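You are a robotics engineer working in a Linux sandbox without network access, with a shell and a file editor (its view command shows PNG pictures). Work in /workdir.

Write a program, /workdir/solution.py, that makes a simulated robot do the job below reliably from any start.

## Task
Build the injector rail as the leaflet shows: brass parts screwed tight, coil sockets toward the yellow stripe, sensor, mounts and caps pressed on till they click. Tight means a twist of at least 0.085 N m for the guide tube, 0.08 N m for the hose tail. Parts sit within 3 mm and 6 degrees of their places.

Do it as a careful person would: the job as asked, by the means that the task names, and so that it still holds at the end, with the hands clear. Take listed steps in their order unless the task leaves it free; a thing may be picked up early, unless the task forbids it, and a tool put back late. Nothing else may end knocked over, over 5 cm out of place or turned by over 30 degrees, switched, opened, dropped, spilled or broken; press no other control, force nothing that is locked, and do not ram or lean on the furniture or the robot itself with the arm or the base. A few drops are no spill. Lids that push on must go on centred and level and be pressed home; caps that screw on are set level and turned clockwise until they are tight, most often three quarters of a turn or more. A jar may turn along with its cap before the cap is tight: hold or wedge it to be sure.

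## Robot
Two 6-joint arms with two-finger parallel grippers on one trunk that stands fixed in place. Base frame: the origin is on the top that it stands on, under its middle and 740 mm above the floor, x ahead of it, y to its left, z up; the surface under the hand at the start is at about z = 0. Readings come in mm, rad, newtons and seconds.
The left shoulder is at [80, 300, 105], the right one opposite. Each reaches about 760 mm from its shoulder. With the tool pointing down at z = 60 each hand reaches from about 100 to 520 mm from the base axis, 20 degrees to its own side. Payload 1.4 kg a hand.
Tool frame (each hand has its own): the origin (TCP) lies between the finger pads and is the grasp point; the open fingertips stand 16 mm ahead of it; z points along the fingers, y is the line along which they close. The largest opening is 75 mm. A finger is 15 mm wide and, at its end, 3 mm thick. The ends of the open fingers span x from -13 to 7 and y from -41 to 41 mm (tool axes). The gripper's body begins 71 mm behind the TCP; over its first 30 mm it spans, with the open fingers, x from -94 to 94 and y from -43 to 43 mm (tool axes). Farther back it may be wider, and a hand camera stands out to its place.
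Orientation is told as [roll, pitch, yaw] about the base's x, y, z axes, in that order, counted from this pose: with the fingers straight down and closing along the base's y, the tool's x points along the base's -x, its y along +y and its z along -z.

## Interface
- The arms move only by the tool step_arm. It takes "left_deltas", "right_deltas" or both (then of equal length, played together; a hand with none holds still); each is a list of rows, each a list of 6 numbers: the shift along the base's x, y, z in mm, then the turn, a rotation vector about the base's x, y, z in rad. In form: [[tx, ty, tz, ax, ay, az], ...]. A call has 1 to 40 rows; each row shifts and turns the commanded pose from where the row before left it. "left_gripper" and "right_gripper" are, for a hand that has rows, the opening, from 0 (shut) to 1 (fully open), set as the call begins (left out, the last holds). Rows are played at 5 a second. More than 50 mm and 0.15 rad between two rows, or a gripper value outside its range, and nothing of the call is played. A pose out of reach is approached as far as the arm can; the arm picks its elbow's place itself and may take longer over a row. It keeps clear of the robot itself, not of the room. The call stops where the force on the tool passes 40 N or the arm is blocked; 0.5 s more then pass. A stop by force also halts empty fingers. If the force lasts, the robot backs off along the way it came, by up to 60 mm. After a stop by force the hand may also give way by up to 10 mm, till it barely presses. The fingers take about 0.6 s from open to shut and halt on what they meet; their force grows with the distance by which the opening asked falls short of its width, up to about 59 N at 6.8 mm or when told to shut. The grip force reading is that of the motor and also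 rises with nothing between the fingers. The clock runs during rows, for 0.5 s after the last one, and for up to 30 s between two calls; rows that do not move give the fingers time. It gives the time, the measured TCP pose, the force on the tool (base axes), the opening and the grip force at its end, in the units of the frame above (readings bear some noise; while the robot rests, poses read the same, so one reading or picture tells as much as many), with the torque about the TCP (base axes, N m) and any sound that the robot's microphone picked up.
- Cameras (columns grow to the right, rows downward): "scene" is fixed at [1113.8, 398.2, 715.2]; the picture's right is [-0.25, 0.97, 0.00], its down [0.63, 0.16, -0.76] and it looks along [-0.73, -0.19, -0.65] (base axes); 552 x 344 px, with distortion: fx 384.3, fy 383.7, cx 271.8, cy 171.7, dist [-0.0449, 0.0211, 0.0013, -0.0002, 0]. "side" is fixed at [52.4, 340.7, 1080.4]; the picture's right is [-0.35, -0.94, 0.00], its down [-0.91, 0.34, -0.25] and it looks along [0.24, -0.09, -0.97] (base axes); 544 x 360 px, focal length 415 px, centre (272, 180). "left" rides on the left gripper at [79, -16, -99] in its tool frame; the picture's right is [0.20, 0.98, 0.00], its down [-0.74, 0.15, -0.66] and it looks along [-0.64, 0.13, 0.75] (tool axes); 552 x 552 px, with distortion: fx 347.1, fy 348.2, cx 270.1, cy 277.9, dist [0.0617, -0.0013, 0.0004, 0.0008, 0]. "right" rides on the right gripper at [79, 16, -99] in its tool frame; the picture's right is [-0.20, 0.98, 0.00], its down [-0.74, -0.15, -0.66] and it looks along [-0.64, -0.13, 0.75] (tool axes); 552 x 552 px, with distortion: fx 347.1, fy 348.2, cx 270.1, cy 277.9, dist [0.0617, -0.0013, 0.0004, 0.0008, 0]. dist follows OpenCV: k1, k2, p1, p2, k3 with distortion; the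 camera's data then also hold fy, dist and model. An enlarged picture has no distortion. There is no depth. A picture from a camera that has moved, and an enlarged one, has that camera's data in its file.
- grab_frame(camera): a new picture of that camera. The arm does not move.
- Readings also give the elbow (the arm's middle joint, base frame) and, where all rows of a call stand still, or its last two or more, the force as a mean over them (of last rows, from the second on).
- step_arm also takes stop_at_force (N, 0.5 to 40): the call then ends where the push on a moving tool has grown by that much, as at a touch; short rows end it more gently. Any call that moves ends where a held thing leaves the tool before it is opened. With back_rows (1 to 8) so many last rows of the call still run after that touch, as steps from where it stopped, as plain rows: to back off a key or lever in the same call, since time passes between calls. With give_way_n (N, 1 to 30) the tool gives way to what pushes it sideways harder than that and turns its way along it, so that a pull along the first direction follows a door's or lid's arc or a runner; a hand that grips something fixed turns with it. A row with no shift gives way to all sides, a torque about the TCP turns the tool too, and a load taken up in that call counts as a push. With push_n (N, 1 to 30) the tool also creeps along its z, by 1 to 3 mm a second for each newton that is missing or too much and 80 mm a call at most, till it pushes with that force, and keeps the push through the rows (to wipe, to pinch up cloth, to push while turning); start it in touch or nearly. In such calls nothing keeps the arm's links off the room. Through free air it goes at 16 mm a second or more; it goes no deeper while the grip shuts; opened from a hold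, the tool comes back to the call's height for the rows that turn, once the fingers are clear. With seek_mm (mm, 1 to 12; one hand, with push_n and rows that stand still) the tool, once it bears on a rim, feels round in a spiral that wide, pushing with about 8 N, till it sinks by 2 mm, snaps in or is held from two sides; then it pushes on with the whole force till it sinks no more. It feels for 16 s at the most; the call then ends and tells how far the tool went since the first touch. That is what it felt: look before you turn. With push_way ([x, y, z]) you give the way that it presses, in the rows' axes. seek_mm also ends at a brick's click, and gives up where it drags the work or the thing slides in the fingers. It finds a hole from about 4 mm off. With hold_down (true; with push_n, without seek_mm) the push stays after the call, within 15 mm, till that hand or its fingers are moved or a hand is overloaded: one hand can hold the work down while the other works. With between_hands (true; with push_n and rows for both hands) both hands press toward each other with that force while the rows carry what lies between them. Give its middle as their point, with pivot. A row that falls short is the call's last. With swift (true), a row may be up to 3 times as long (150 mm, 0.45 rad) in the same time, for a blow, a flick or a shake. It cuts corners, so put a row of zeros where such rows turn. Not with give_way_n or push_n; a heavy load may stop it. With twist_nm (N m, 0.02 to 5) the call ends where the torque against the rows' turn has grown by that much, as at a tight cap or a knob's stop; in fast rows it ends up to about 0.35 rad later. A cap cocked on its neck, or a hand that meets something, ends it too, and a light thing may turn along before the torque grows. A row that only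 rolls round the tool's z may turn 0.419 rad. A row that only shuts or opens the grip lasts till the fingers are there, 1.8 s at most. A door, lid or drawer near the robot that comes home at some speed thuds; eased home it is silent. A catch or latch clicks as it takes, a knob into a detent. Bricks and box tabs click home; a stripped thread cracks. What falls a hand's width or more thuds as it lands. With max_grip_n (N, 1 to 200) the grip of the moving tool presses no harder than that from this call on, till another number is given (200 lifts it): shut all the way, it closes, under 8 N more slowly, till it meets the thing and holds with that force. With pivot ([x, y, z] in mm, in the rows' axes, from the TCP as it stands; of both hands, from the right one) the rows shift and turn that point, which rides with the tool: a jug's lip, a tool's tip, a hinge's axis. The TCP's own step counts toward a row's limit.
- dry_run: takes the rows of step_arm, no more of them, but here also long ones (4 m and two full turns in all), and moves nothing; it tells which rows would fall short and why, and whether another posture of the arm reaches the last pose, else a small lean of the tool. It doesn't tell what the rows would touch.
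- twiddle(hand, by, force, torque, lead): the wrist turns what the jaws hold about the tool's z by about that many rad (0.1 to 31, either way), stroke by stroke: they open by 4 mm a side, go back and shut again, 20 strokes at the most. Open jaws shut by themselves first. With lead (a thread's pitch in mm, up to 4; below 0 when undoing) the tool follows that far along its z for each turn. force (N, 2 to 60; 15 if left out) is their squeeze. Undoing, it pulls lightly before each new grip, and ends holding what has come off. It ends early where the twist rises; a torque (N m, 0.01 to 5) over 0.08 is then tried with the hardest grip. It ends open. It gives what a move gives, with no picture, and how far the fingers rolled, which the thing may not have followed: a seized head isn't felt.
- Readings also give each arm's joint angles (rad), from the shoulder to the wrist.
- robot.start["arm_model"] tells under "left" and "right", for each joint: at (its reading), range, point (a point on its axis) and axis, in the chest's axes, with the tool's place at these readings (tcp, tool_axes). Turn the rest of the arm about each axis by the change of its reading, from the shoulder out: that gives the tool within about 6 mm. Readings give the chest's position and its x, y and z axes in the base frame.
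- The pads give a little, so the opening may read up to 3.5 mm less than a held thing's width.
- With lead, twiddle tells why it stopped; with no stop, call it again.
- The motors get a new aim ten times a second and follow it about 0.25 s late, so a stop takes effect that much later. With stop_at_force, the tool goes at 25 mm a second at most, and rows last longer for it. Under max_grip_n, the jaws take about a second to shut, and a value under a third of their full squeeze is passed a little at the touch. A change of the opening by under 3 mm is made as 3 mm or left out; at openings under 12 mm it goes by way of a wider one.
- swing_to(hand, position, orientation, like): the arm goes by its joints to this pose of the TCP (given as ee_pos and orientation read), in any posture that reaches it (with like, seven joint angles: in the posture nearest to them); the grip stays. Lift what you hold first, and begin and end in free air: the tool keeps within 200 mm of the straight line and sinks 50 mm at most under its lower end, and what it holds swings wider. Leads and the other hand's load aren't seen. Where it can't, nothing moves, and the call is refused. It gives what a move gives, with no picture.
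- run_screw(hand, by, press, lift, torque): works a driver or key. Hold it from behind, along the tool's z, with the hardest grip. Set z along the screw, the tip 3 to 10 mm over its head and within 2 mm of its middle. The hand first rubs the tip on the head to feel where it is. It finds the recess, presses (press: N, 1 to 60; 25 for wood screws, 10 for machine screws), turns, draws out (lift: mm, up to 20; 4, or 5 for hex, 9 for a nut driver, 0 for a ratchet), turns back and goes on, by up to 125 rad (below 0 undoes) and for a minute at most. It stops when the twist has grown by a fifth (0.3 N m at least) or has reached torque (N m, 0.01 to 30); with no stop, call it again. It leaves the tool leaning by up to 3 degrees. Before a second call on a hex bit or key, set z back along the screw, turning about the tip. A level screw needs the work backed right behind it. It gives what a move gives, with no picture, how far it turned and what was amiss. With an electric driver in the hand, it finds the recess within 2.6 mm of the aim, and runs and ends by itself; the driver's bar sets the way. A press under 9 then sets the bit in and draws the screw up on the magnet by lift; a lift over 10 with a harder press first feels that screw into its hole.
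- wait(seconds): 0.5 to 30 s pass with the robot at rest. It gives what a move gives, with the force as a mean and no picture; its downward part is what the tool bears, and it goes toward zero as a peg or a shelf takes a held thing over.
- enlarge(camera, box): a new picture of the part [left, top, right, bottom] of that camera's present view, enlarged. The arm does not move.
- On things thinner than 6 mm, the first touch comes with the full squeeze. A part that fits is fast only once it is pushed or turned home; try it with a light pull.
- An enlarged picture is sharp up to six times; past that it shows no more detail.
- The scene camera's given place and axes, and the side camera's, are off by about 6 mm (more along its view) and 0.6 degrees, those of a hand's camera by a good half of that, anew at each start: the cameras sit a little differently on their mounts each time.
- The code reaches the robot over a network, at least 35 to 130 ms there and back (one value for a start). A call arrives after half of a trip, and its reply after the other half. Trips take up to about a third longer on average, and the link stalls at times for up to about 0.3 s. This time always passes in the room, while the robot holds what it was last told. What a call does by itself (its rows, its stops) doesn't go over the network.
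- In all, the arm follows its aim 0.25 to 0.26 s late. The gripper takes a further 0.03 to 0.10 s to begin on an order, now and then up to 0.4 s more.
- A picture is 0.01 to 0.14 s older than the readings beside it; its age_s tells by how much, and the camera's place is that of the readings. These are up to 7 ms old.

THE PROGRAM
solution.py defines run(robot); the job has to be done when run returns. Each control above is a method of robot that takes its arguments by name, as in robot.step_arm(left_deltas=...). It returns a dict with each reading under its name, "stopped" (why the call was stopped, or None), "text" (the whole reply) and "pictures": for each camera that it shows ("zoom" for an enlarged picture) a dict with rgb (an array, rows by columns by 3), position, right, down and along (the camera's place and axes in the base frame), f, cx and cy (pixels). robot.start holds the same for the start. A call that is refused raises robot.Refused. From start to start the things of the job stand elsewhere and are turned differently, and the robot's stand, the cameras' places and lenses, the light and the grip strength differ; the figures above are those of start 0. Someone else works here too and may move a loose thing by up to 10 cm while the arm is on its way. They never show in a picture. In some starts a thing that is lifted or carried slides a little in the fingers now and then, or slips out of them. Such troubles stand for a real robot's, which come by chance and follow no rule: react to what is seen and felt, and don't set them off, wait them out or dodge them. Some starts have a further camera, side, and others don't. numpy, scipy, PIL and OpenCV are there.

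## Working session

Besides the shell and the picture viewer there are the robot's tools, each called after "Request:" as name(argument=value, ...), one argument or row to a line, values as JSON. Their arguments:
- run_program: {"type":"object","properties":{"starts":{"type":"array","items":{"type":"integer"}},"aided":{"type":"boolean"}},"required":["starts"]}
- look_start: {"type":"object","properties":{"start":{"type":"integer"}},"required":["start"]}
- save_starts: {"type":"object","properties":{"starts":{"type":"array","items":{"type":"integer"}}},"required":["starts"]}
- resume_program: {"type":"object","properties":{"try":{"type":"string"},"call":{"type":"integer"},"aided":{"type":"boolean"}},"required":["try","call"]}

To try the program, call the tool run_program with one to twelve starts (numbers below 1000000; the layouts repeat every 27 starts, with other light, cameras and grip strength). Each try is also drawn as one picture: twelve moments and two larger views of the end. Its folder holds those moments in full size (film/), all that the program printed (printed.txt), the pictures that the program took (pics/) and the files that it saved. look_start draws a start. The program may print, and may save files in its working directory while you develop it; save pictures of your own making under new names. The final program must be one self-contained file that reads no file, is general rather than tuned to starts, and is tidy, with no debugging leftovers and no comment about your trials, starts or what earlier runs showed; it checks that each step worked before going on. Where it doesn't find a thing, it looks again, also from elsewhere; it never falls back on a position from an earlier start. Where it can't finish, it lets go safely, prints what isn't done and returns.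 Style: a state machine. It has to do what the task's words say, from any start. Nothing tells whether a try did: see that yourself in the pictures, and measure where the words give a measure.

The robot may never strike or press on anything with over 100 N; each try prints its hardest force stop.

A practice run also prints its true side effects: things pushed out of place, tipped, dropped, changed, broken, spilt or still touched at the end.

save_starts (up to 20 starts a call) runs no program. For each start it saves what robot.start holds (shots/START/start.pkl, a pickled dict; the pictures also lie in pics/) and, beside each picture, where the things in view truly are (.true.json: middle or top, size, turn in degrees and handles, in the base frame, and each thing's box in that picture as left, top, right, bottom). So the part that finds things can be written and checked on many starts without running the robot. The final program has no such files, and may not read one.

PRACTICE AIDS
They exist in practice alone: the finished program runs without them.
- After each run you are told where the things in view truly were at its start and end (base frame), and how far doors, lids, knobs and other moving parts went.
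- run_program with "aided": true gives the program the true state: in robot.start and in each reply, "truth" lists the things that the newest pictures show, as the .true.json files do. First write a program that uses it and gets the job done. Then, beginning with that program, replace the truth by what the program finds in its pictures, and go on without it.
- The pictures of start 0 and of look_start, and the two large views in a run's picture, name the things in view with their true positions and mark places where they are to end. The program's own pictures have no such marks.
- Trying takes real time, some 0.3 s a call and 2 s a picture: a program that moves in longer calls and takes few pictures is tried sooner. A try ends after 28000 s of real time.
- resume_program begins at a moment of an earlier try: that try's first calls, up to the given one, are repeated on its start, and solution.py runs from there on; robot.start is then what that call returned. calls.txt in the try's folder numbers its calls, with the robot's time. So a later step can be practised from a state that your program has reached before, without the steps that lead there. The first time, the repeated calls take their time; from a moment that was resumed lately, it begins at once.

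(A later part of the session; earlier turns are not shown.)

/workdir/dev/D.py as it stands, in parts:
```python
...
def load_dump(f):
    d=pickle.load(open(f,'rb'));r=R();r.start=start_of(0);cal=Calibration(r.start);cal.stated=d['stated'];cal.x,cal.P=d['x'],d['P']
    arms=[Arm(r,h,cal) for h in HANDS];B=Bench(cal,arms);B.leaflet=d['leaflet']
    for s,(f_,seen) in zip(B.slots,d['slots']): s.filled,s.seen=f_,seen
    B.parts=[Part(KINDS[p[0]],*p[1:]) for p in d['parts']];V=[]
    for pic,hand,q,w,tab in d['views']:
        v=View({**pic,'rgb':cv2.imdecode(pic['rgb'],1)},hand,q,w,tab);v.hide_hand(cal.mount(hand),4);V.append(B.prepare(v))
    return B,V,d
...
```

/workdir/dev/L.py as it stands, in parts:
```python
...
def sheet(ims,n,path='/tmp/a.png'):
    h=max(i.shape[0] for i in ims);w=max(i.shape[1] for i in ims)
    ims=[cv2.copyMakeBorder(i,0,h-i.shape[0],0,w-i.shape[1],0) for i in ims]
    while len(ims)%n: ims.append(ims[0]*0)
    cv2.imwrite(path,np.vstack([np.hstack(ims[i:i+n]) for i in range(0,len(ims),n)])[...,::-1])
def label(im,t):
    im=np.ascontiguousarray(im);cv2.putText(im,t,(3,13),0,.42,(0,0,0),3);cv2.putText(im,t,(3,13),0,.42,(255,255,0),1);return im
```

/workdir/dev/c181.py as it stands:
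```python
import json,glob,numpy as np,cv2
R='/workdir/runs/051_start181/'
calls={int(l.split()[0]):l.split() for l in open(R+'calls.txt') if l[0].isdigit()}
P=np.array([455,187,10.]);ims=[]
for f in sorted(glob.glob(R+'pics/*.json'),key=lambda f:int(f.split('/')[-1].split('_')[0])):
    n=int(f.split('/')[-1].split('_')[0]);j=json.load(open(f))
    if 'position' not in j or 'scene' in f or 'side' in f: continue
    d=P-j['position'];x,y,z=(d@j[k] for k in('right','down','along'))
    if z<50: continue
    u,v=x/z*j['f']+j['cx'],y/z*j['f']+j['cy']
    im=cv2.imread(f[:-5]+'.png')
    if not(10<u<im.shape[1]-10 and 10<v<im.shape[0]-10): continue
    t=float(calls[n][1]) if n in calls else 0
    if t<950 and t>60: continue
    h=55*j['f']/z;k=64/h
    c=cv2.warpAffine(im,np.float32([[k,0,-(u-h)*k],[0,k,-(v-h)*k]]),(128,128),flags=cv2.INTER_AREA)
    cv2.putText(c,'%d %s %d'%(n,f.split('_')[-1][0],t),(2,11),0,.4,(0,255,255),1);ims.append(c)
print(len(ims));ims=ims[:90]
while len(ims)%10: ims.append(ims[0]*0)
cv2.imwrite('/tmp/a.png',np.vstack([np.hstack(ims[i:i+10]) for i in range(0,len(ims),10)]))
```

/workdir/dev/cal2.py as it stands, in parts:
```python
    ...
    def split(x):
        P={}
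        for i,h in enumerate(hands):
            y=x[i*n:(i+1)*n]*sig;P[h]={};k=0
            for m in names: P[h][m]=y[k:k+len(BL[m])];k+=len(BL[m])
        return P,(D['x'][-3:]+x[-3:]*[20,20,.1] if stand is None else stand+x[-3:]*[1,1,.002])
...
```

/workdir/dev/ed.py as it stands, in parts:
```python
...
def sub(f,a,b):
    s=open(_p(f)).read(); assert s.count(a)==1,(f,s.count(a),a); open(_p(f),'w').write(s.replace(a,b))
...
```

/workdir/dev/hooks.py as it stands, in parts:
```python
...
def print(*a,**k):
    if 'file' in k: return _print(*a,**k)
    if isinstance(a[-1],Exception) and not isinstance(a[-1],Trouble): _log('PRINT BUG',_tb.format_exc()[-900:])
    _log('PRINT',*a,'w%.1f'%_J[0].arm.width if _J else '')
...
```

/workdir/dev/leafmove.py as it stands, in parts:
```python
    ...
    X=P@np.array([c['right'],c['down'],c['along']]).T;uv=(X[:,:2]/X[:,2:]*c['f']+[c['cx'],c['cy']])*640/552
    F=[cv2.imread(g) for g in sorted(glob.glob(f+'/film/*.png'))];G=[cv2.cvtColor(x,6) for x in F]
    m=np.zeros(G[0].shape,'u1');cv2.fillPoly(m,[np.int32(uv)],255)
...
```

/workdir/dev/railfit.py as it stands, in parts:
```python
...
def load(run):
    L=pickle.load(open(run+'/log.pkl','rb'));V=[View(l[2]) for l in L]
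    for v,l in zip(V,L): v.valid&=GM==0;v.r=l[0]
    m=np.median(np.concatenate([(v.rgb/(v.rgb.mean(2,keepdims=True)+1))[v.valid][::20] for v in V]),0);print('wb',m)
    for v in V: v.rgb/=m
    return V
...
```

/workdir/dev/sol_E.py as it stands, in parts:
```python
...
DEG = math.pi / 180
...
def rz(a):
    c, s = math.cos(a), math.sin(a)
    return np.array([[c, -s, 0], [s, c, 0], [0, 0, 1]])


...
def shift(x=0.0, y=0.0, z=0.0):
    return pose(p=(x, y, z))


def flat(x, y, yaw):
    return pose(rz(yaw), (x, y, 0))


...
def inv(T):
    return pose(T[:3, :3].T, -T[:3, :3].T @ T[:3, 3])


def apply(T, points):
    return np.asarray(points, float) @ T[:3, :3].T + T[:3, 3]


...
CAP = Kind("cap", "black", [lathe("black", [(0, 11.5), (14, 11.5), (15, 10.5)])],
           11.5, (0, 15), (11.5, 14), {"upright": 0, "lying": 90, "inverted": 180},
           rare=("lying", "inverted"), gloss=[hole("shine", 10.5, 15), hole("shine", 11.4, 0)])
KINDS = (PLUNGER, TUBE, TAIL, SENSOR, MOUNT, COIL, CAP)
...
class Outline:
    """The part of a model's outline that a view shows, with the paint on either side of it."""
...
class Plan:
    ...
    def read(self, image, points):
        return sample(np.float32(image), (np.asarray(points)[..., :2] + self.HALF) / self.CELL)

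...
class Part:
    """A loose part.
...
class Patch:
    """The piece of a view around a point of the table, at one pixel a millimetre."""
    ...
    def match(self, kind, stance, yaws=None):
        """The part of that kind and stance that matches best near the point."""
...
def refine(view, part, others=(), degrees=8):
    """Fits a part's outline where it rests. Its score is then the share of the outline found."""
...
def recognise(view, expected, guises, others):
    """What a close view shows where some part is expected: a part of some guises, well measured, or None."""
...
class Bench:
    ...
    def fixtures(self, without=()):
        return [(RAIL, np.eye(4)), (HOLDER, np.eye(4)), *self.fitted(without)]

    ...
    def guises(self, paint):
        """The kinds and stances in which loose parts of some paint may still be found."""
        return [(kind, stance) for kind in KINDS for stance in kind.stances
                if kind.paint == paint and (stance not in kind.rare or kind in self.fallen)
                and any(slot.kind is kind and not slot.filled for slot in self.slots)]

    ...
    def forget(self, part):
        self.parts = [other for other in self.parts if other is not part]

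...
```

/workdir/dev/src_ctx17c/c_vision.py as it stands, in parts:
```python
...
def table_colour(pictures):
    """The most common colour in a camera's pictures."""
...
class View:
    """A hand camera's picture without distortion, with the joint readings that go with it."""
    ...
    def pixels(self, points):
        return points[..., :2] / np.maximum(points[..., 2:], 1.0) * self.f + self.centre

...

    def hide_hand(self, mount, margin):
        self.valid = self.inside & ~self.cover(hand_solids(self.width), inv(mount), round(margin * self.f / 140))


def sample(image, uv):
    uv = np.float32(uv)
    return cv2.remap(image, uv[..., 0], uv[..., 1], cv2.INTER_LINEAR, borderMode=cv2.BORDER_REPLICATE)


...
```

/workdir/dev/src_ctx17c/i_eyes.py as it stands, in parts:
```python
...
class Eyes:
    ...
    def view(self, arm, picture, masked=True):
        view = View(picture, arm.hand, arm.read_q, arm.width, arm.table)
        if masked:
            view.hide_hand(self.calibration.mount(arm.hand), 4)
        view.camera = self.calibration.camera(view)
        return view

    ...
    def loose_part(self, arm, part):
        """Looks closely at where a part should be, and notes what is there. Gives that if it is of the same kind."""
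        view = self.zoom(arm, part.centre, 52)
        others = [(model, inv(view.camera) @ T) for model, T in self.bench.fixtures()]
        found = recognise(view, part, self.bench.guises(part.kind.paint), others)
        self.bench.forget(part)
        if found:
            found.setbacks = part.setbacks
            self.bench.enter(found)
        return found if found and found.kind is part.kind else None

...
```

```bash
cd /workdir && cat src/f_arm.py && tail -260 runs/052_start185/calls.txt | awk '{printf "%s:%s:%s ",$1,$2,substr($4,1,2)}'; echo; ls -l --time-style=full-iso runs/052_start1*/calls.txt runs/052_start181/solution.py dev/sol_E.py | awk '{print $7,$9}'
```

```text
# ---------------------------------------------------------------------- arms

FULL_WIDTH = 75.0
GIVE = 1.3  # mm by which the arm yields to a newton
STIFFNESS = np.array([80, 80, 80, 15, 15, 15.0])  # N m for a radian, of each joint
STRAIGHT_ELBOW = 0.75  # below this angle the readings may stray by more than the calibration can follow
HELD_UP = 9.5  # mm above its aim, from which on the hand must be resting on something; more when far out


class Trouble(Exception):
    """A step did not work out."""


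class Arm:
    """Moves one arm. Poses and postures are true ones, as far as the calibration knows them."""

    def __init__(self, robot, hand, calibration):
        self.robot, self.hand, self.calibration = robot, hand, calibration
        self.reading = robot.start
        self.command = read_pose(self.reading, hand)
        self.table = None
        self.leeway = 28.0  # mm by which its reach may be longer than it seems from afar
        self.awake = self.calibrated = self.parked = self.snapped = False

    @property
    def read_q(self):
        q = inverse(read_pose(self.reading, self.hand), self.hand)
        if joint_room(q) > -0.1:
            return q
        j, s = self.reading[self.hand + "_joint angles"], SIDE[self.hand]
        return np.array([-s * j[0], j[1], j[3], j[4], s * (j[5] - math.pi / 2), s * j[6]])

    @property
    def q(self):
        return self.read_q + self.calibration.joint_error(self.hand, self.read_q)

    @property
    def base(self):
        return self.calibration.base(self.hand)

    @property
    def shoulder(self):
        return apply(self.base, arm_base(self.hand))

    @property
    def pose(self):
        return self.base @ forward(self.q, self.hand)

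    @property
    def width(self):
        return self.reading[self.hand + "_gripper_width"]

    def to_read(self, q):
        return q - self.calibration.joint_error(self.hand, q)

    def room_at(self, q):
        return -1.0 if q is None else min(joint_room(self.to_read(q)), joint_room(q) + 0.03)

    def solve(self, T, margin=0.05):
        q = inverse(inv(self.base) @ T, self.hand)
        return q if self.room_at(q) > margin else None

    def aim(self, q):
        return forward(np.clip(self.to_read(q), JOINT_LOW + 0.012, JOINT_HIGH - 0.012), self.hand)

    def note(self, reading, trust):
        """Takes in a reply. The command is drawn toward the measured pose by some share, or more when far off."""
        self.reading = reading
        self.snapped |= "snap" in reading["text"] or "click" in reading["text"]
        d = gap(self.command, read_pose(reading, self.hand))
        if reading.get("stopped") or "out of reach" in reading["text"]:
            trust = 1.0
        elif trust:
            trust = max(trust, 1 - 3.5 / (norm(d[:3]) + 1e-9))
        self.command = self.command @ small(trust * d)

    def rows(self, aims):
        return [[float(x) for x in (*(B - A)[:3, 3], *turn_vector(B[:3, :3] @ A[:3, :3].T))]
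                for A, B in zip([self.command, *aims], aims)]

    def play(self, aims, width=None, trust=0.25, **options):
        """Plays poses, given as the readings would have them. Gives the reason for a stop, if there was one."""
        if width is not None:
            options[self.hand + "_gripper"] = float(np.clip(width / FULL_WIDTH, 0, 1))
        while aims:
            aims = [T for A, B in zip([self.command, *aims], aims) for T in between(A, B, 45, 0.145)]
            reading = self.robot.step_arm(**{self.hand + "_deltas": self.rows(aims[:40])}, **options)
            self.command, aims = aims[:40][-1], aims[40:]
            self.note(reading, trust)
            if reading.get("stopped") or aims and "would meet" in reading["text"]:
                return reading.get("stopped") or "it would meet the robot"
        return None

    def is_allowed(self, q):
        """Asks the robot whether it would let the arm into a posture."""
        aims = [self.aim(step) for step in np.linspace(self.q, q, 7)[1:]]
        return "no clear posture" not in self.robot.dry_run(**{self.hand + "_deltas": self.rows(aims)})["text"]

    def follow(self, route, width=None):
        """Goes through some postures, gently at the start and at the end."""
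        route = [self.q, *route[1:]]
        dense = [a + (b - a) * s for a, b in zip(route, route[1:]) for s in np.linspace(0, 1, 30)]
        aims = [self.aim(q) for q in dense]
        steps = [gap(A, B) for A, B in zip(aims, aims[1:])]
        rows = np.cumsum([0] + [max(norm(d[:3]) / 36, norm(d[3:]) / 0.115) + 1e-6 for d in steps])
        n = math.ceil(rows[-1]) + 1
        pace = np.cumsum([min(1.0, (i + 1) / 2, (n - i) / 2) for i in range(n)])
        at = pace / pace[-1] * rows[-1]
        postures = np.column_stack([np.interp(at, rows, column) for column in np.transpose(dense)])
        aims = [self.aim(q) for q in postures]
        stopped = self.play(aims + aims[-1:], width)
        if stopped:
            raise Trouble("the arm was stopped: " + stopped)

    def aim_at(self, T):
        q = inverse(inv(self.base) @ T, self.hand)
        if q is None:
            raise Trouble("a pose is out of reach")
        return self.aim(q)

    def slide(self, T, step=12.0, width=None):
        """Goes straight to a pose."""
        stopped = self.play(between(self.command, self.aim_at(T), step, 0.008 * step), width)
        if stopped:
            raise Trouble("the arm was stopped: " + stopped)
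        if self.pose[2, 3] > T[2, 3] + HELD_UP * max(1.0, norm(T[:3, 3] - self.shoulder) / 500):
            raise Trouble("something is in the way under the hand")

    def settle(self, T, tolerance, point=(0, 0, 12), tries=6):
        """Corrects until a point of the tool is that near to its place; along the tool twice that will do."""
        for attempt in range(tries + 1):
            miss = (apply(self.pose, point) - apply(T, point)) @ T[:3, :3]
            if norm(miss * [1, 1, 0.5]) < tolerance * (1 + 0.08 * attempt) or attempt == tries:
                return norm(miss)
            self.command = self.command @ small(0.3 * gap(self.command, read_pose(self.reading, self.hand)))
            self.slide(T, 6)

    def push(self, force, aims=None, rows=5, **options):
        """Pushes straight down. The command then lies beyond the tool by as much as the arm yields."""
        way = (self.aim_at(shift(z=-5) @ self.pose) - self.aim_at(self.pose))[:3, 3]
        way /= norm(way)
        stopped = self.play(aims or [self.command] * rows, trust=1.0, push_n=force, push_way=way.tolist(), **options)
        borne = np.clip(-way @ self.reading[self.hand + "_contact_force"], 0, 40)
        self.command = shift(*way * GIVE * borne * (not stopped)) @ self.command
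        return stopped

    def seek(self):
        """Feels round for a hole. Gives whether it was found; if not, light touches take the strain off the arm."""
        found = self.push(6, rows=3, seek_mm=4)
        for _ in range(0 if found else 2):
            self.play(between(self.command, shift(z=-7) @ self.command, 1.5, 1), stop_at_force=0.5)
        return found

    def bear_down(self, q, force):
        """Aims each joint as far past the read posture q as it yields when the tool presses straight down."""
        levers = np.array([(forward(q + step, self.hand) - forward(q, self.hand))[2, 3] for step in np.eye(6) * 1e-3])
        aim = forward(q - force * levers / STIFFNESS, self.hand)
        return self.play([*between(self.command, aim, 8, 0.05), aim], trust=0.0)

    def grip(self, width):
        self.play([self.command], width, 0.0)

    def rise(self, height, width=None):
        """Goes straight up, by less where the arm's reach ends."""
        for share in (1.0, 0.6, 0.3):
            T = shift(z=height * share) @ self.pose
            if self.solve(T, 0) is not None:
                self.slide(T, 10, width)
                self.settle(T, 4.0, tries=2)
                break

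    def picture(self, box=None):
        if box is None:
            return self.robot.grab_frame(camera=self.hand)["pictures"][self.hand]
        return self.robot.enlarge(camera=self.hand, box=box)["pictures"]["zoom"]


946:1631.9:gr 947:1632.1:en 948:1635.4:st 949:1635.4:gr 950:1635.6:en 951:1639.3:st 952:1639.3:en 953:1640.2:st 954:1641.6:st 955:1642.4:st 956:1643.3:st 957:1644.7:st 958:1644.8:en 959:1648.9:st 960:1649.8:st 961:1649.9:gr 962:1650.8:st 963:1652.8:st 964:1653.7:st 965:1654.7:st 966:1656.2:st 967:1656.3:gr 968:1657.7:st 969:1657.8:gr 970:1658.9:st 971:1660.0:st 972:1661.4:st 973:1662.6:st 974:1663.9:st 975:1665.4:st 976:1666.2:st 977:1667.5:st 978:1667.6:gr 979:1670.9:st 980:1671.0:gr 981:1671.1:en 982:1674.4:st 983:1674.5:en 984:1676.0:st 985:1676.0:gr 986:1678.3:st 987:1678.3:gr 988:1678.5:en 989:1683.1:st 990:1683.1:en 991:1684.2:st 992:1685.0:st 993:1686.4:st 994:1687.3:st 995:1688.8:st 996:1688.8:en 997:1691.3:st 998:1692.3:st 999:1692.4:gr 1000:1693.5:st 1001:1694.5:st 1002:1696.9:st 1003:1698.8:st 1004:1699.6:st 1005:1701.0:st 1006:1704.7:st 1007:1704.7:gr 1008:1707.8:st 1009:1707.9:gr 1010:1708.2:en 1011:1710.6:st 1012:1710.6:en 1013:1711.7:st 1014:1712.5:st 1015:1714.0:st 1016:1714.7:st 1017:1715.7:st 1018:1717.0:st 1019:1717.1:en 1020:1720.8:st 1021:1721.8:st 1022:1721.8:gr 1023:1722.7:st 1024:1723.5:st 1025:1724.3:st 1026:1725.0:st 1027:1725.8:st 1028:1726.5:st 1029:1728.5:st 1030:1730.5:st 1031:1733.7:st 1032:1735.7:st 1033:1736.7:st 1034:1737.6:st 1035:1739.2:st 1036:1739.2:gr 1037:1742.3:st 1038:1742.3:gr 1039:1743.5:st 1040:1744.6:st 1041:1745.4:st 1042:1746.8:st 1043:1747.9:st 1044:1749.1:st 1045:1750.2:st 1046:1751.4:st 1047:1753.6:st 1048:1754.3:st 1049:1755.7:st 1050:1755.8:gr 1051:1760.4:st 1052:1760.5:gr 1053:1760.6:en 1054:1765.3:st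 1055:1765.4:gr 1056:1765.8:en 1057:1769.1:st 1058:1769.1:gr 1059:1769.4:en 1060:1774.5:st 1061:1774.6:en 1062:1775.9:st 1063:1776.7:st 1064:1778.0:st 1065:1779.0:st 1066:1780.4:st 1067:1780.4:en 1068:1782.9:st 1069:1783.9:st 1070:1783.9:gr 1071:1784.9:st 1072:1785.6:st 1073:1786.4:st 1074:1787.1:st 1075:1787.9:st 1076:1788.7:st 1077:1790.6:st 1078:1791.6:st 1079:1792.5:st 1080:1794.1:st 1081:1794.2:gr 1082:1796.2:st 1083:1797.0:st 1084:1797.1:gr 1085:1798.2:st 1086:1799.4:st 1087:1800.7:st 1088:1801.9:st 1089:1803.0:st 1090:1804.6:st 1091:1805.4:st 1092:1806.9:st 1093:1807.0:gr 1094:1811.2:st 1095:1811.3:gr 1096:1813.1:st 1097:1813.1:gr 1098:1814.9:st 1099:1815.0:gr 1100:1816.8:st 1101:1816.8:gr 1102:1818.6:st 1103:1818.8:gr 1104:1820.6:st 1105:1820.7:gr 1106:1822.5:st 1107:1822.5:gr 1108:1824.3:st 1109:1824.3:gr 1110:1833.6:st 1111:1838.2:st 1112:1838.2:gr 1113:1840.4:st 1114:1840.5:gr 1115:1842.7:st 1116:1842.7:gr 1117:1844.5:st 1118:1844.5:gr 1119:1846.3:st 1120:1846.4:gr 1121:1848.2:st 1122:1848.2:gr 1123:1853.1:st 1124:1853.2:gr 1125:1855.7:st 1126:1855.7:gr 1127:1857.9:st 1128:1857.9:gr 1129:1861.4:st 1130:1861.4:gr 1131:1863.6:st 1132:1863.7:gr 1133:1865.7:st 1134:1865.7:gr 1135:1870.0:st 1136:1870.1:gr 1137:1872.7:st 1138:1872.7:gr 1139:1875.0:st 1140:1875.0:gr 1141:1882.7:st 1142:1882.8:gr 1143:1883.1:en 1144:1892.5:st 1145:1897.3:st 1146:1897.4:en 1147:1898.5:st 1148:1899.2:st 1149:1900.0:st 1150:1901.5:st 1151:1902.2:st 1152:1903.0:st 1153:1904.0:st 1154:1905.3:st 1155:1905.4:en 1156:1909.3:st 1157:1910.2:st 1158:1910.3:gr 1159:1911.2:st 1160:1912.0:st 1161:1912.9:st 1162:1913.6:st 1163:1914.4:st 1164:1916.4:st 1165:1918.4:st 1166:1922.5:st 1167:1924.4:st 1168:1925.4:st 1169:1926.3:st 1170:1927.9:st 1171:1928.0:gr 1172:1930.2:st 1173:1930.3:gr 1174:1930.5:gr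 1175:1930.7:en 1176:1932.4:gr 1177:1932.6:en 1178:1936.4:st 1179:1937.2:st 1180:1937.2:gr 1181:1938.3:st 1182:1939.5:st 1183:1940.4:st 1184:1942.0:st 1185:1942.9:st 1186:1944.5:st 1187:1944.5:gr 1188:1944.7:en 1189:1948.1:st 1190:1948.2:gr 1191:1949.3:st 1192:1950.5:st 1193:1951.2:st 1194:1952.0:st 1195:1952.9:st 1196:1954.5:st 1197:1955.8:st 1198:1957.3:st 1199:1957.4:gr 1200:1957.6:en 1201:1959.3:gr 1202:1959.6:en 1203:1961.2:gr 1204:1961.5:en 1205:1966.0:st 
02:53:28.507165501 dev/sol_E.py
00:00:00.000000000 runs/052_start181/calls.txt
02:55:19.413977148 runs/052_start181/solution.py
00:00:00.000000000 runs/052_start184/calls.txt
00:00:00.000000000 runs/052_start185/calls.txt
00:00:00.000000000 runs/052_start186/calls.txt
00:00:00.000000000 runs/052_start187/calls.txt
00:00:00.000000000 runs/052_start188/calls.txt
00:00:00.000000000 runs/052_start189/calls.txt
00:00:00.000000000 runs/052_start190/calls.txt
00:00:00.000000000 runs/052_start191/calls.txt
00:00:00.000000000 runs/052_start193/calls.txt
00:00:00.000000000 runs/052_start194/calls.txt
00:00:00.000000000 runs/052_start195/calls.txt
```

```bash
cd /workdir && sed -e "s/051_start181/052_start193/; s/455,187,10\./485,311,8./; s/if t<950 and t>60: continue/if t<1700 or ('zoom' not in f and len(ims)>30): continue/; s/ims=ims\[:90\]/ims=ims[:60]/" dev/c181.py | sed "s/    im=cv2.imread(f\[:-5\]+'.png')/    if float(calls.get(n,[0,0])[1])<1700 or not(10<u<542 and 10<v<542): continue\n    im=cv2.imread(f[:-5]+'.png')/" > dev/c193.py && python dev/c193.py
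```

```text
41
```

View /tmp/a.png

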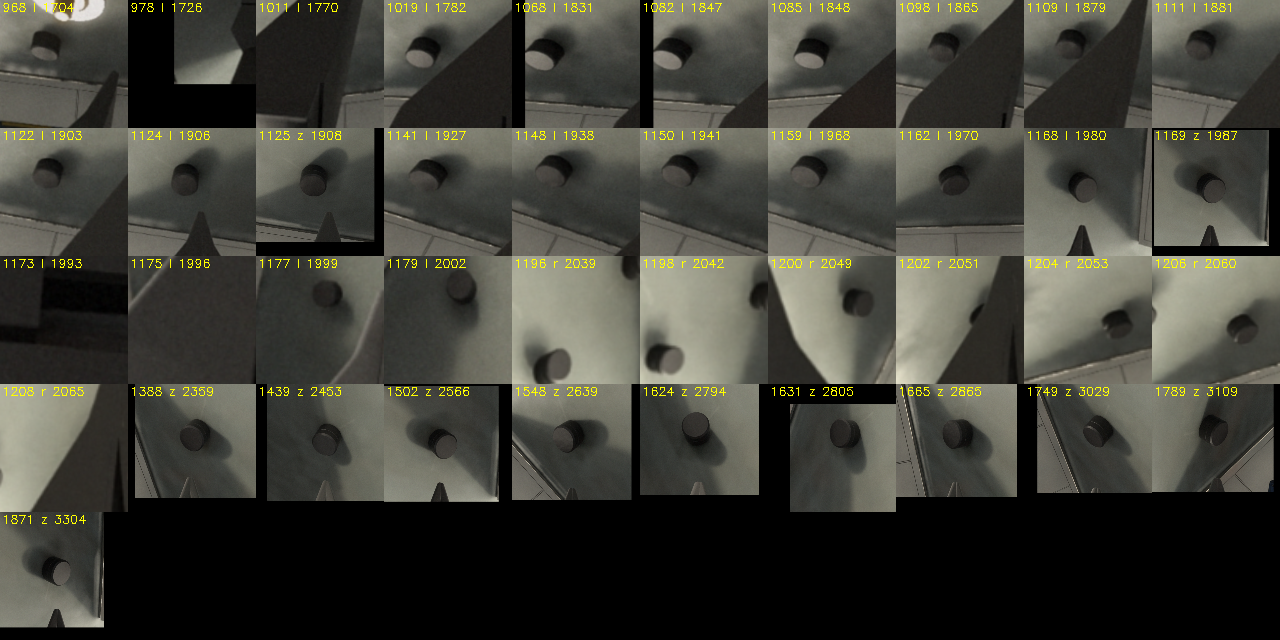

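```bash
cd /workdir && python - <<'E'
exec(open('dev/ed.py').read())
sub('c_vision.py','''    def hide_hand(self, mount, margin):''','''    def lighten(self, point):
        """Makes up for a shade that lies on the table around a point. Gives whether there is one."""
        ring = np.array([point + 22 * rz(a * DEG)[:, 0] for a in range(0, 360, 10)])
        level = np.median(sample(self.rgb, self.pixels(apply(inv(self.camera), ring))[None]))
        if level < 100:
            self.rgb = np.minimum(self.rgb * np.float32(128 / max(level, 30)), 255)
            self.logs = np.log((self.rgb + 10) / 138)
        return level < 100

    def hide_hand(self, mount, margin):''')
sub('i_eyes.py','''        self.bench.forget(part)
        if found:''','''        if found is None and view.lighten(part.centre):
            found = recognise(view, part, self.bench.guises(part.kind.paint), others)
        self.bench.forget(part)
        if found:''')
E
cat > dev/c193b.py <<'E'
exec(open('/workdir/dev/L.py').read())
cv2.setNumThreads(1)
R='/workdir/runs/052_start193/pics/'
def pic(f):
    j=json.load(open(f));j['rgb']=cv2.imread(f[:-5]+'.png')[...,::-1];return j
tab=table_colour([pic(f) for f in sorted(glob.glob(R+'0[012]?_left.json'))[1:9]]);print(tab)
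for n in (1125,1169,1388,1439,1502,1548,1624,1665,1749,1789,1871):
    p=pic(glob.glob(R+'%03d_*.json'%n)[0]);v=View(p,'left',None,0,tab);C=np.eye(4);C[:3,:3]=np.array([p['right'],p['down'],p['along']]).T;C[:3,3]=p['position']
    U,_,Vt=np.linalg.svd(C[:3,:3]);C[:3,:3]=U@Vt
    v.camera=shift(-315,-420)@C;g=[(CAP,s) for s in CAP.stances][:1 if n<1200 else 3];e=Part(CAP,'upright',flat(170,-109,0))
    a=recognise(v,e,g,[]);l=v.lighten(e.centre);b=recognise(v,e,g,[])
    print(n,a and round(a.score,2),l,b and (b.stance,round(b.score,2),b.centre),flush=True)
E
cat > dev/c193c.py <<'E'
exec(open('/workdir/dev/D.py').read())
cv2.setNumThreads(1);t0=time.time();n=m=0
for lg in glob.glob('/workdir/runs/050*/log.txt')+glob.glob('/workdir/runs/04[016]*/log.txt'):
  for l in open(lg):
    if '  loose ' in l and (l.strip().endswith('None')) and time.time()-t0<35:
        f=lg[:-7]+'d_%04d_loose.pkl'%float(l.split()[0])
        if not glob.glob(f): continue
        B,V,d=load_dump(f);v=V[0];p=Part(KINDS[d['extra'][0]],*d['extra'][1:]);n+=1
        if v.lighten(p.centre):
            m+=1;b=recognise(v,p,[(p.kind,s) for s in p.kind.stances],[(k,inv(v.camera)@T) for k,T in B.fixtures()])
            if b: print(f[14:],b.kind.name,b.stance,round(b.score,2),b.centre)
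print(n,'rejected looks,',m,'shaded')
E
(timeout 60 python dev/c193c.py > /tmp/r1.txt 2>&1 & timeout 60 python dev/c193b.py; wait); cat /tmp/r1.txt
```

```text
[139.86 141.   128.59]
1125 None True ('upright', np.float64(0.51), array([ 161.19, -116.34,    6.88]))
1169 None True None
1388 None True None
1439 None True None
1502 None True None
1548 None True None
1624 None True None
1665 None True ('upright', np.float64(0.65), array([ 171.94, -120.77,    6.54]))
1749 None True None
1789 None True None
1871 None True None
169 rejected looks, 36 shaded
```

```bash
cd /workdir && sed -i 's/^for n in (1125/ims=[]\nfor n in (1125/; s/^    a=recognise.*/    m=Patch(v,e.place[:3,3],18).match(CAP,"upright");a=refine(v,m);v.lighten(m.centre);m2=Patch(v,e.place[:3,3],18).match(CAP,"upright");b=refine(v,m2)/; s/^    print(n,a and.*/    print(n,"match %.2f fit %.2f | match %.2f fit %.2f"%(m.score,a.score,m2.score,b.score),b.centre)/' dev/c193b.py && cat >> dev/c193b.py <<'E'
    im=np.clip(v.rgb,0,255).astype('u1').copy();T=inv(v.camera)@b.pose;c=np.int32(v.pixels(T[:3,3]))
    for u in v.pixels(apply(T,Outline(v,CAP.model,T).points)): cv2.circle(im,tuple(np.int32(u)),1,(255,0,0),-1)
    ims.append(label(im[max(0,c[1]-130):c[1]+130,max(0,c[0]-130):c[0]+130],str(n)))
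sheet(ims,6)
E
python dev/c193b.py
```

```text
[139.86 141.   128.59]
1125 match 0.72 fit 0.27 | match 0.74 fit 0.52 [ 161.16 -116.35    6.87]
1169 match 0.66 fit 0.26 | match 0.64 fit 0.38 [ 166.15 -105.64    7.18]
1388 match 0.72 fit 0.17 | match 0.75 fit 0.31 [ 166.25 -120.4     6.62]
1439 match 0.69 fit 0.20 | match 0.74 fit 0.36 [ 168.47 -120.3     7.18]
1502 match 0.70 fit 0.25 | match 0.68 fit 0.34 [ 165.95 -105.56    6.8 ]
1548 match 0.53 fit 0.37 | match 0.54 fit 0.06 [ 152.06 -111.62    7.26]
1624 match 0.59 fit 0.34 | match 0.55 fit 0.30 [ 182.52 -123.28    8.46]
1665 match 0.72 fit 0.31 | match 0.72 fit 0.67 [ 171.78 -120.76    7.54]
1749 match 0.80 fit 0.19 | match 0.81 fit 0.28 [ 156.83 -133.89    6.51]
1789 match 0.69 fit 0.21 | match 0.67 fit 0.33 [ 152.13 -108.37    7.13]
1871 match 0.63 fit 0.13 | match 0.65 fit 0.18 [152.24 -92.51   7.74]
```

View /tmp/a.png

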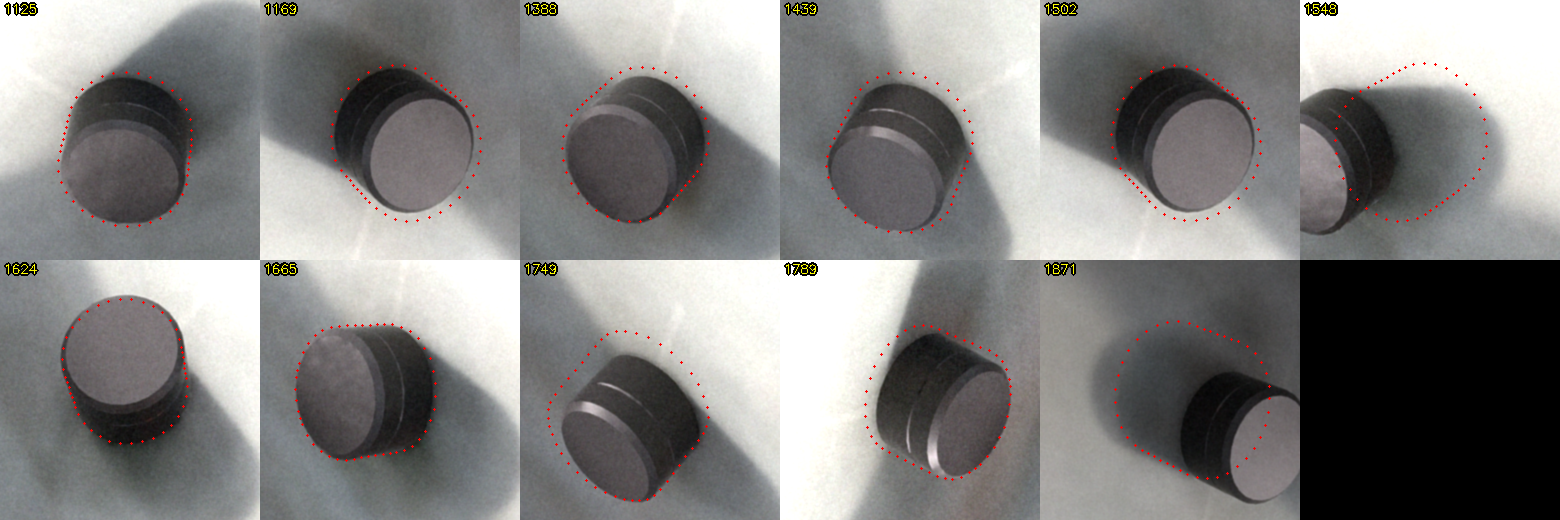

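```bash
cd /workdir && python - <<'E'
s=open('dev/c193b.py').read().split('    m=Patch')[0].replace('for n in (1125,1169,1388,1439,1502,1548,1624,1665,1749,1789,1871)','for n in eval(sys.argv[1])')
s+='''    C=v.camera;w=View(p,'left',None,0,tab);w.camera=C;w.lighten(e.centre);best=(0,)
    for dz in range(-8,29,3):
        w.camera=shift(z=dz)@C;r=refine(w,Patch(w,e.place[:3,3],36).match(CAP,'upright'))
        if r.score>best[0]: best=(r.score,dz,r)
    v.camera=shift(z=best[1])@C;e=Part(CAP,'upright',flat(*best[2].centre[:2]+2,0))
    a=recognise(v,e,g,[]);a0=refine(v,best[2]).score;l=v.lighten(e.centre);b=recognise(v,e,g,[])
    print(n,'dz',best[1],'before',a and round(a.score,2),'(%.2f)'%a0,'after',b and (b.stance,round(float(b.score),2)),flush=True)
'''
open('dev/c193d.py','w').write(s)
E
(python dev/c193d.py 1125,1169,1388,1439,1502,1548 > /tmp/r1.txt & python dev/c193d.py 1624,1665,1749,1789,1871; wait); cat /tmp/r1.txt
```

```text
[139.86 141.   128.59]
1624 dz -8 before None (0.40) after ('upright', 0.64)
1665 dz 1 before None (0.32) after ('upright', 0.63)
1749 dz 19 before None (0.37) after ('upright', 0.82)
1789 dz 13 before None (0.25) after ('upright', 0.69)
1871 dz -8 before None (0.12) after None
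[139.86 141.   128.59]
1125 dz 10 before None (0.31) after ('upright', 0.64)
1169 dz 16 before None (0.39) after ('upright', 0.81)
1388 dz 10 before None (0.21) after ('upright', 0.65)
1439 dz 10 before None (0.22) after ('upright', 0.69)
1502 dz 10 before None (0.43) after ('upright', 0.75)
1548 dz 1 before None (0.38) after ('upright', 0.57)
```

```bash
cd /workdir && cat src/*.py > solution.py && cp solution.py dev/sol_F.py && python -c "import solution; print('ok')" && diff dev/sol_E.py solution.py
```

```text
ok
459a460,468
>     def lighten(self, point):
>         """Makes up for a shade that lies on the table around a point. Gives whether there is one."""
>         ring = np.array([point + 22 * rz(a * DEG)[:, 0] for a in range(0, 360, 10)])
>         level = np.median(sample(self.rgb, self.pixels(apply(inv(self.camera), ring))[None]))
>         if level < 100:
>             self.rgb = np.minimum(self.rgb * np.float32(128 / max(level, 30)), 255)
>             self.logs = np.log((self.rgb + 10) / 138)
>         return level < 100
> 
2159a2169,2170
>         if found is None and view.lighten(part.centre):
>             found = recognise(view, part, self.bench.guises(part.kind.paint), others)
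```

Request:
run_program(
  starts=[193,196],
)

```text
start 193: the program ran to its end; ended at 2441 s after 1449 calls; force stops 0; side effects: none; picture: runs/053_start193/film.png
truly, at the start (base frame, mm): plunger middle [406.0, 409.0, 13.0], turned -42.0 degrees; injector coil middle [394.0, 642.0, 14.0], turned -122.0 degrees; plunger middle [230.0, 439.0, 13.0], turned 29.0 degrees; injector coil middle [437.0, 710.0, 14.0], turned -54.0 degrees; plunger middle [323.0, 84.0, 13.0], turned 116.0 degrees; injector coil middle [481.0, 577.0, 14.0], turned 161.0 degrees; plunger middle [383.0, 210.0, 13.0], turned 146.0 degrees; injector coil middle [634.0, 704.0, 14.0], turned 34.0 degrees; guide tube middle [427.0, 327.0, 10.0], turned -39.0 degrees; coil cap middle [386.0, 456.0, 8.0], turned -141.0 degrees; guide tube middle [347.0, 786.0, 10.0], turned -53.0 degrees; coil cap middle [485.0, 311.0, 8.0], turned -3.0 degrees; guide tube middle [258.0, 730.0, 10.0], turned 106.0 degrees; coil cap middle [335.0, 191.0, 8.0], turned 21.0 degrees; guide tube middle [452.0, 452.0, 10.0], turned 175.0 degrees; coil cap middle [454.0, 213.0, 8.0], turned -15.0 degrees
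truly, at the end (base frame, mm): injector coil middle [320.0, 358.0, 64.0], turned -90.0 degrees; injector coil middle [320.0, 399.0, 64.0], turned -90.0 degrees; injector coil middle [319.0, 441.0, 64.0], turned -90.0 degrees; injector coil middle [320.0, 484.0, 64.0], turned -90.0 degrees; guide tube middle [325.0, 399.0, 62.0], turned 160.0 degrees; coil cap middle [325.0, 357.0, 86.0], turned -126.0 degrees; guide tube middle [325.0, 483.0, 62.0], turned -110.0 degrees; coil cap middle [325.0, 399.0, 86.0], turned -89.0 degrees; guide tube middle [325.0, 441.0, 62.0], turned 110.0 degrees; coil cap middle [325.0, 483.0, 86.0], turned 53.0 degrees; guide tube middle [325.0, 357.0, 62.0], turned 110.0 degrees; coil cap middle [325.0, 441.0, 86.0], turned -66.0 degrees; hose tail middle [325.0, 524.0, 58.0], turned -110.0 degrees; temperature sensor middle [325.0, 316.0, 59.0], turned -117.0 degrees; rubber mount middle [285.0, 316.0, 39.0], turned 95.0 degrees; rubber mount middle [285.0, 524.0, 39.0], turned 53.0 degrees

start 196: the program ran to its end; ended at 2003 s after 1220 calls; force stops 0; side effects: none; picture: runs/053_start196/film.png
truly, at the start (base frame, mm): plunger middle [512.0, -155.0, 13.0], turned -26.0 degrees; injector coil middle [483.0, 362.0, 14.0], turned -97.0 degrees; plunger middle [447.0, 182.0, 13.0], turned 136.0 degrees; injector coil middle [400.0, 375.0, 14.0], turned 57.0 degrees; plunger middle [384.0, -154.0, 13.0], turned 131.0 degrees; injector coil middle [400.0, 599.0, 14.0], turned -63.0 degrees; plunger middle [142.0, -177.0, 13.0], turned -37.0 degrees; injector coil middle [377.0, 464.0, 14.0], turned -122.0 degrees; guide tube middle [132.0, 418.0, 10.0], turned -163.0 degrees; coil cap middle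 [504.0, 120.0, 8.0], turned 57.0 degrees; guide tube middle [275.0, 167.0, 10.0], turned 54.0 degrees; coil cap middle [244.0, 86.0, 8.0], turned 144.0 degrees; guide tube middle [445.0, 265.0, 10.0], turned -100.0 degrees; coil cap middle [401.0, -102.0, 8.0], turned -8.0 degrees; guide tube middle [558.0, 480.0, 10.0], turned 63.0 degrees; coil cap middle [204.0, 17.0, 8.0], turned -149.0 degrees
truly, at the end (base frame, mm): injector coil middle [351.0, 220.0, 64.0], turned -96.0 degrees; injector coil middle [341.0, 95.0, 64.0], turned -94.0 degrees; injector coil middle [347.0, 179.0, 64.0], turned -95.0 degrees; injector coil middle [344.0, 136.0, 64.0], turned -94.0 degrees; guide tube middle [353.0, 178.0, 62.0], turned 75.0 degrees; coil cap middle [350.0, 136.0, 86.0], turned -53.0 degrees; guide tube middle [347.0, 94.0, 62.0], turned 86.0 degrees; coil cap middle [347.0, 94.0, 86.0], turned -92.0 degrees; guide tube middle [350.0, 136.0, 62.0], turned 96.0 degrees; coil cap middle [356.0, 220.0, 86.0], turned -15.0 degrees; guide tube middle [356.0, 220.0, 62.0], turned 106.0 degrees; coil cap middle [353.0, 178.0, 86.0], turned -170.0 degrees; hose tail middle [360.0, 261.0, 58.0], turned 96.0 degrees; temperature sensor middle [343.0, 53.0, 59.0], turned -176.0 degrees; rubber mount middle [320.0, 264.0, 39.0], turned -101.0 degrees; rubber mount middle [303.0, 56.0, 39.0], turned 157.0 degrees
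```

```bash
cd /workdir && cmp solution.py runs/053_start196/solution.py && echo same; grep -c "open(\|pickle\|truth\|imread\|imwrite" solution.py; python - <<'E'
import cv2,glob,numpy as np
ims=[]
for d in sorted(glob.glob('/workdir/runs/05[23]_start*')):
    im=cv2.imread(sorted(glob.glob(d+'/film/*.png'))[-1]);h,w=im.shape[:2]
    im=cv2.resize(im[0:int(h*.9),int(w*.15):int(w*.9)],(420,284),interpolation=cv2.INTER_AREA);cv2.putText(im,d[-12:],(4,18),0,.6,(0,255,255),2);ims.append(im)
for s in (184,191,195):
    F=sorted(glob.glob('/workdir/runs/052_start%d/pics/*_[lr]*.png'%s),key=lambda f:int(f.split('/')[-1].split('_')[0]))
    for f in (F[-4],F[-1]):
        im=cv2.resize(cv2.imread(f)[:374],(420,284),interpolation=cv2.INTER_AREA);cv2.putText(im,str(s),(4,18),0,.6,(0,255,255),2);ims.append(im)
cv2.imwrite('/tmp/a.png',np.vstack([np.hstack(ims[i:i+4]) for i in range(0,20,4)]))
E
```

```text
same
0
```

View /tmp/a.png

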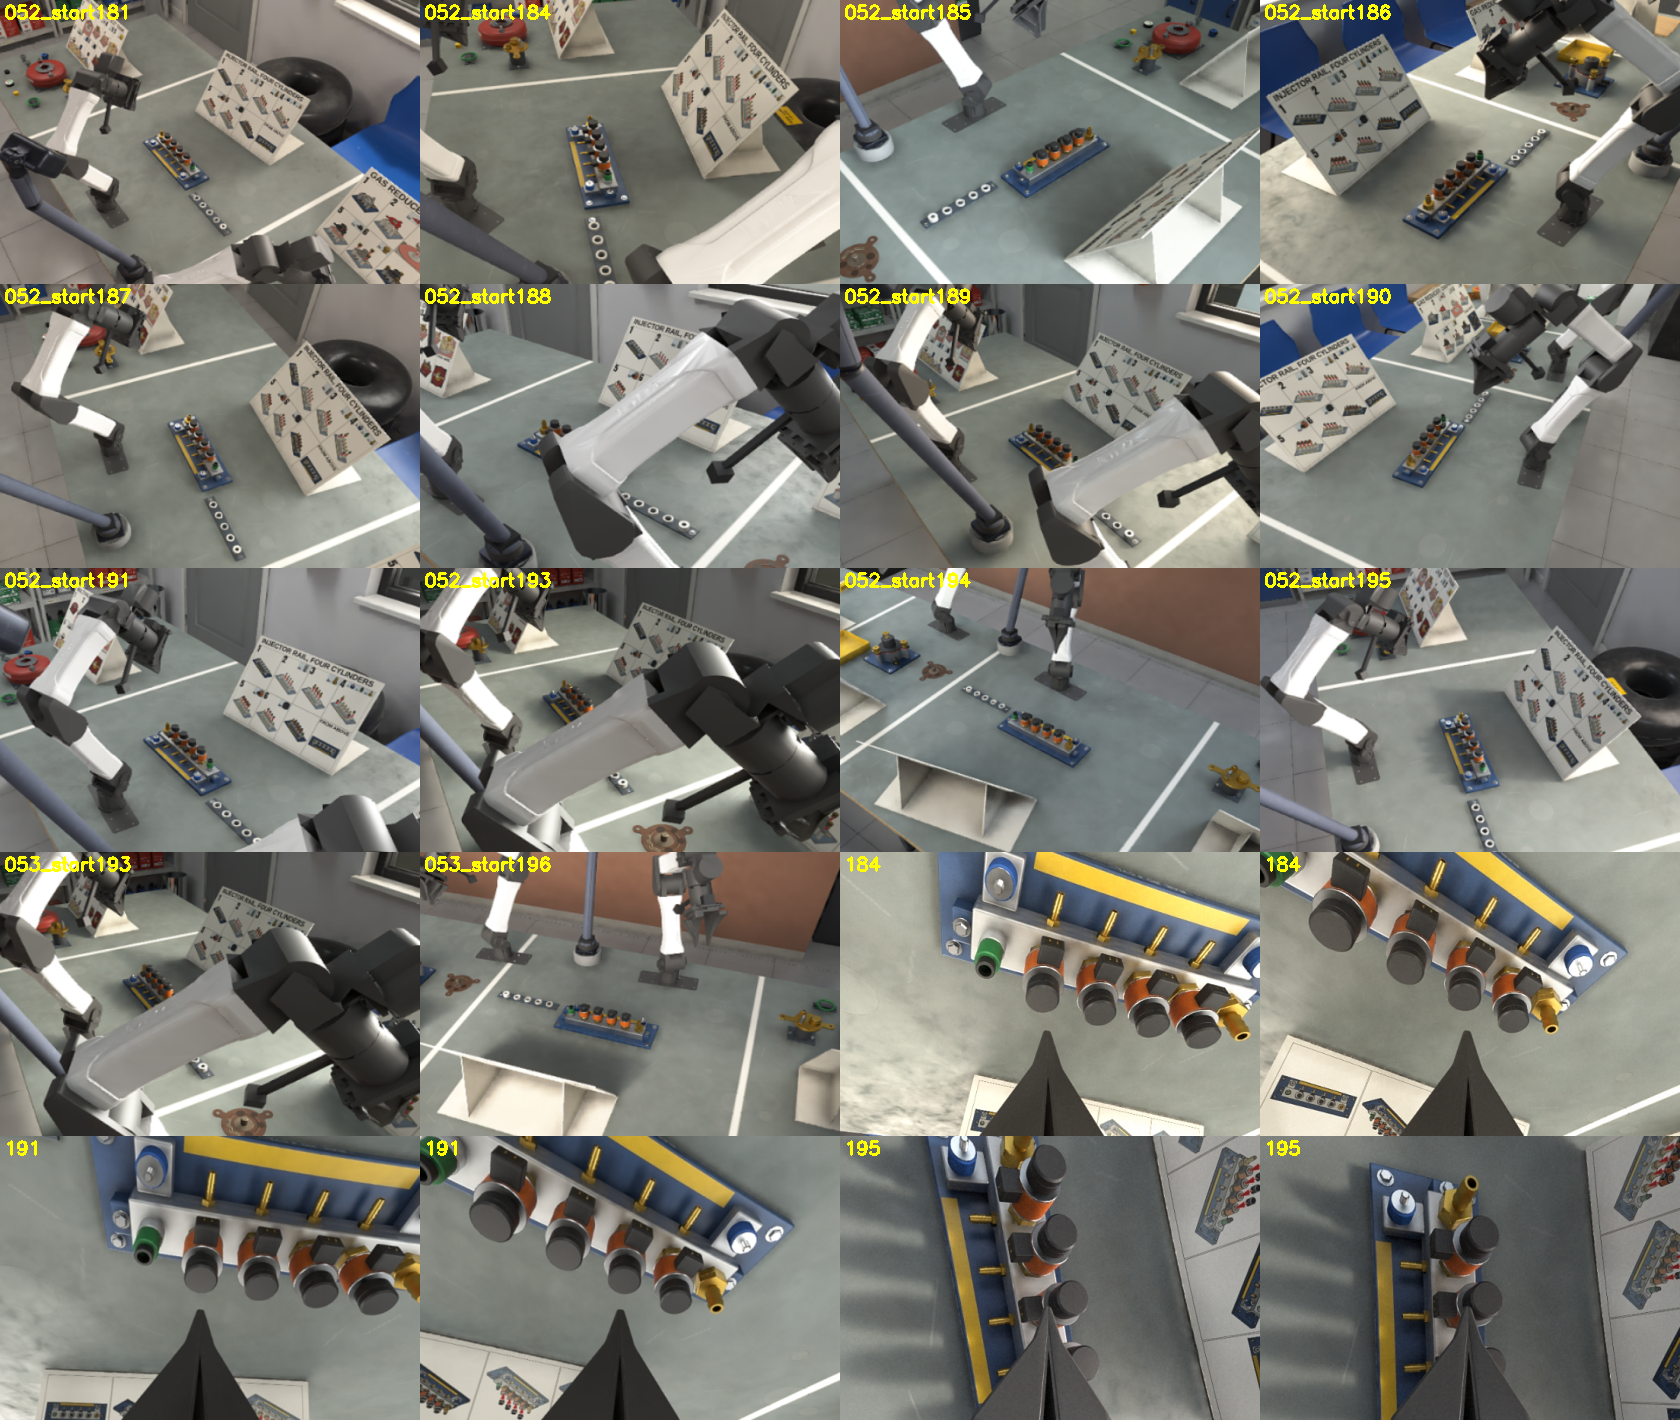

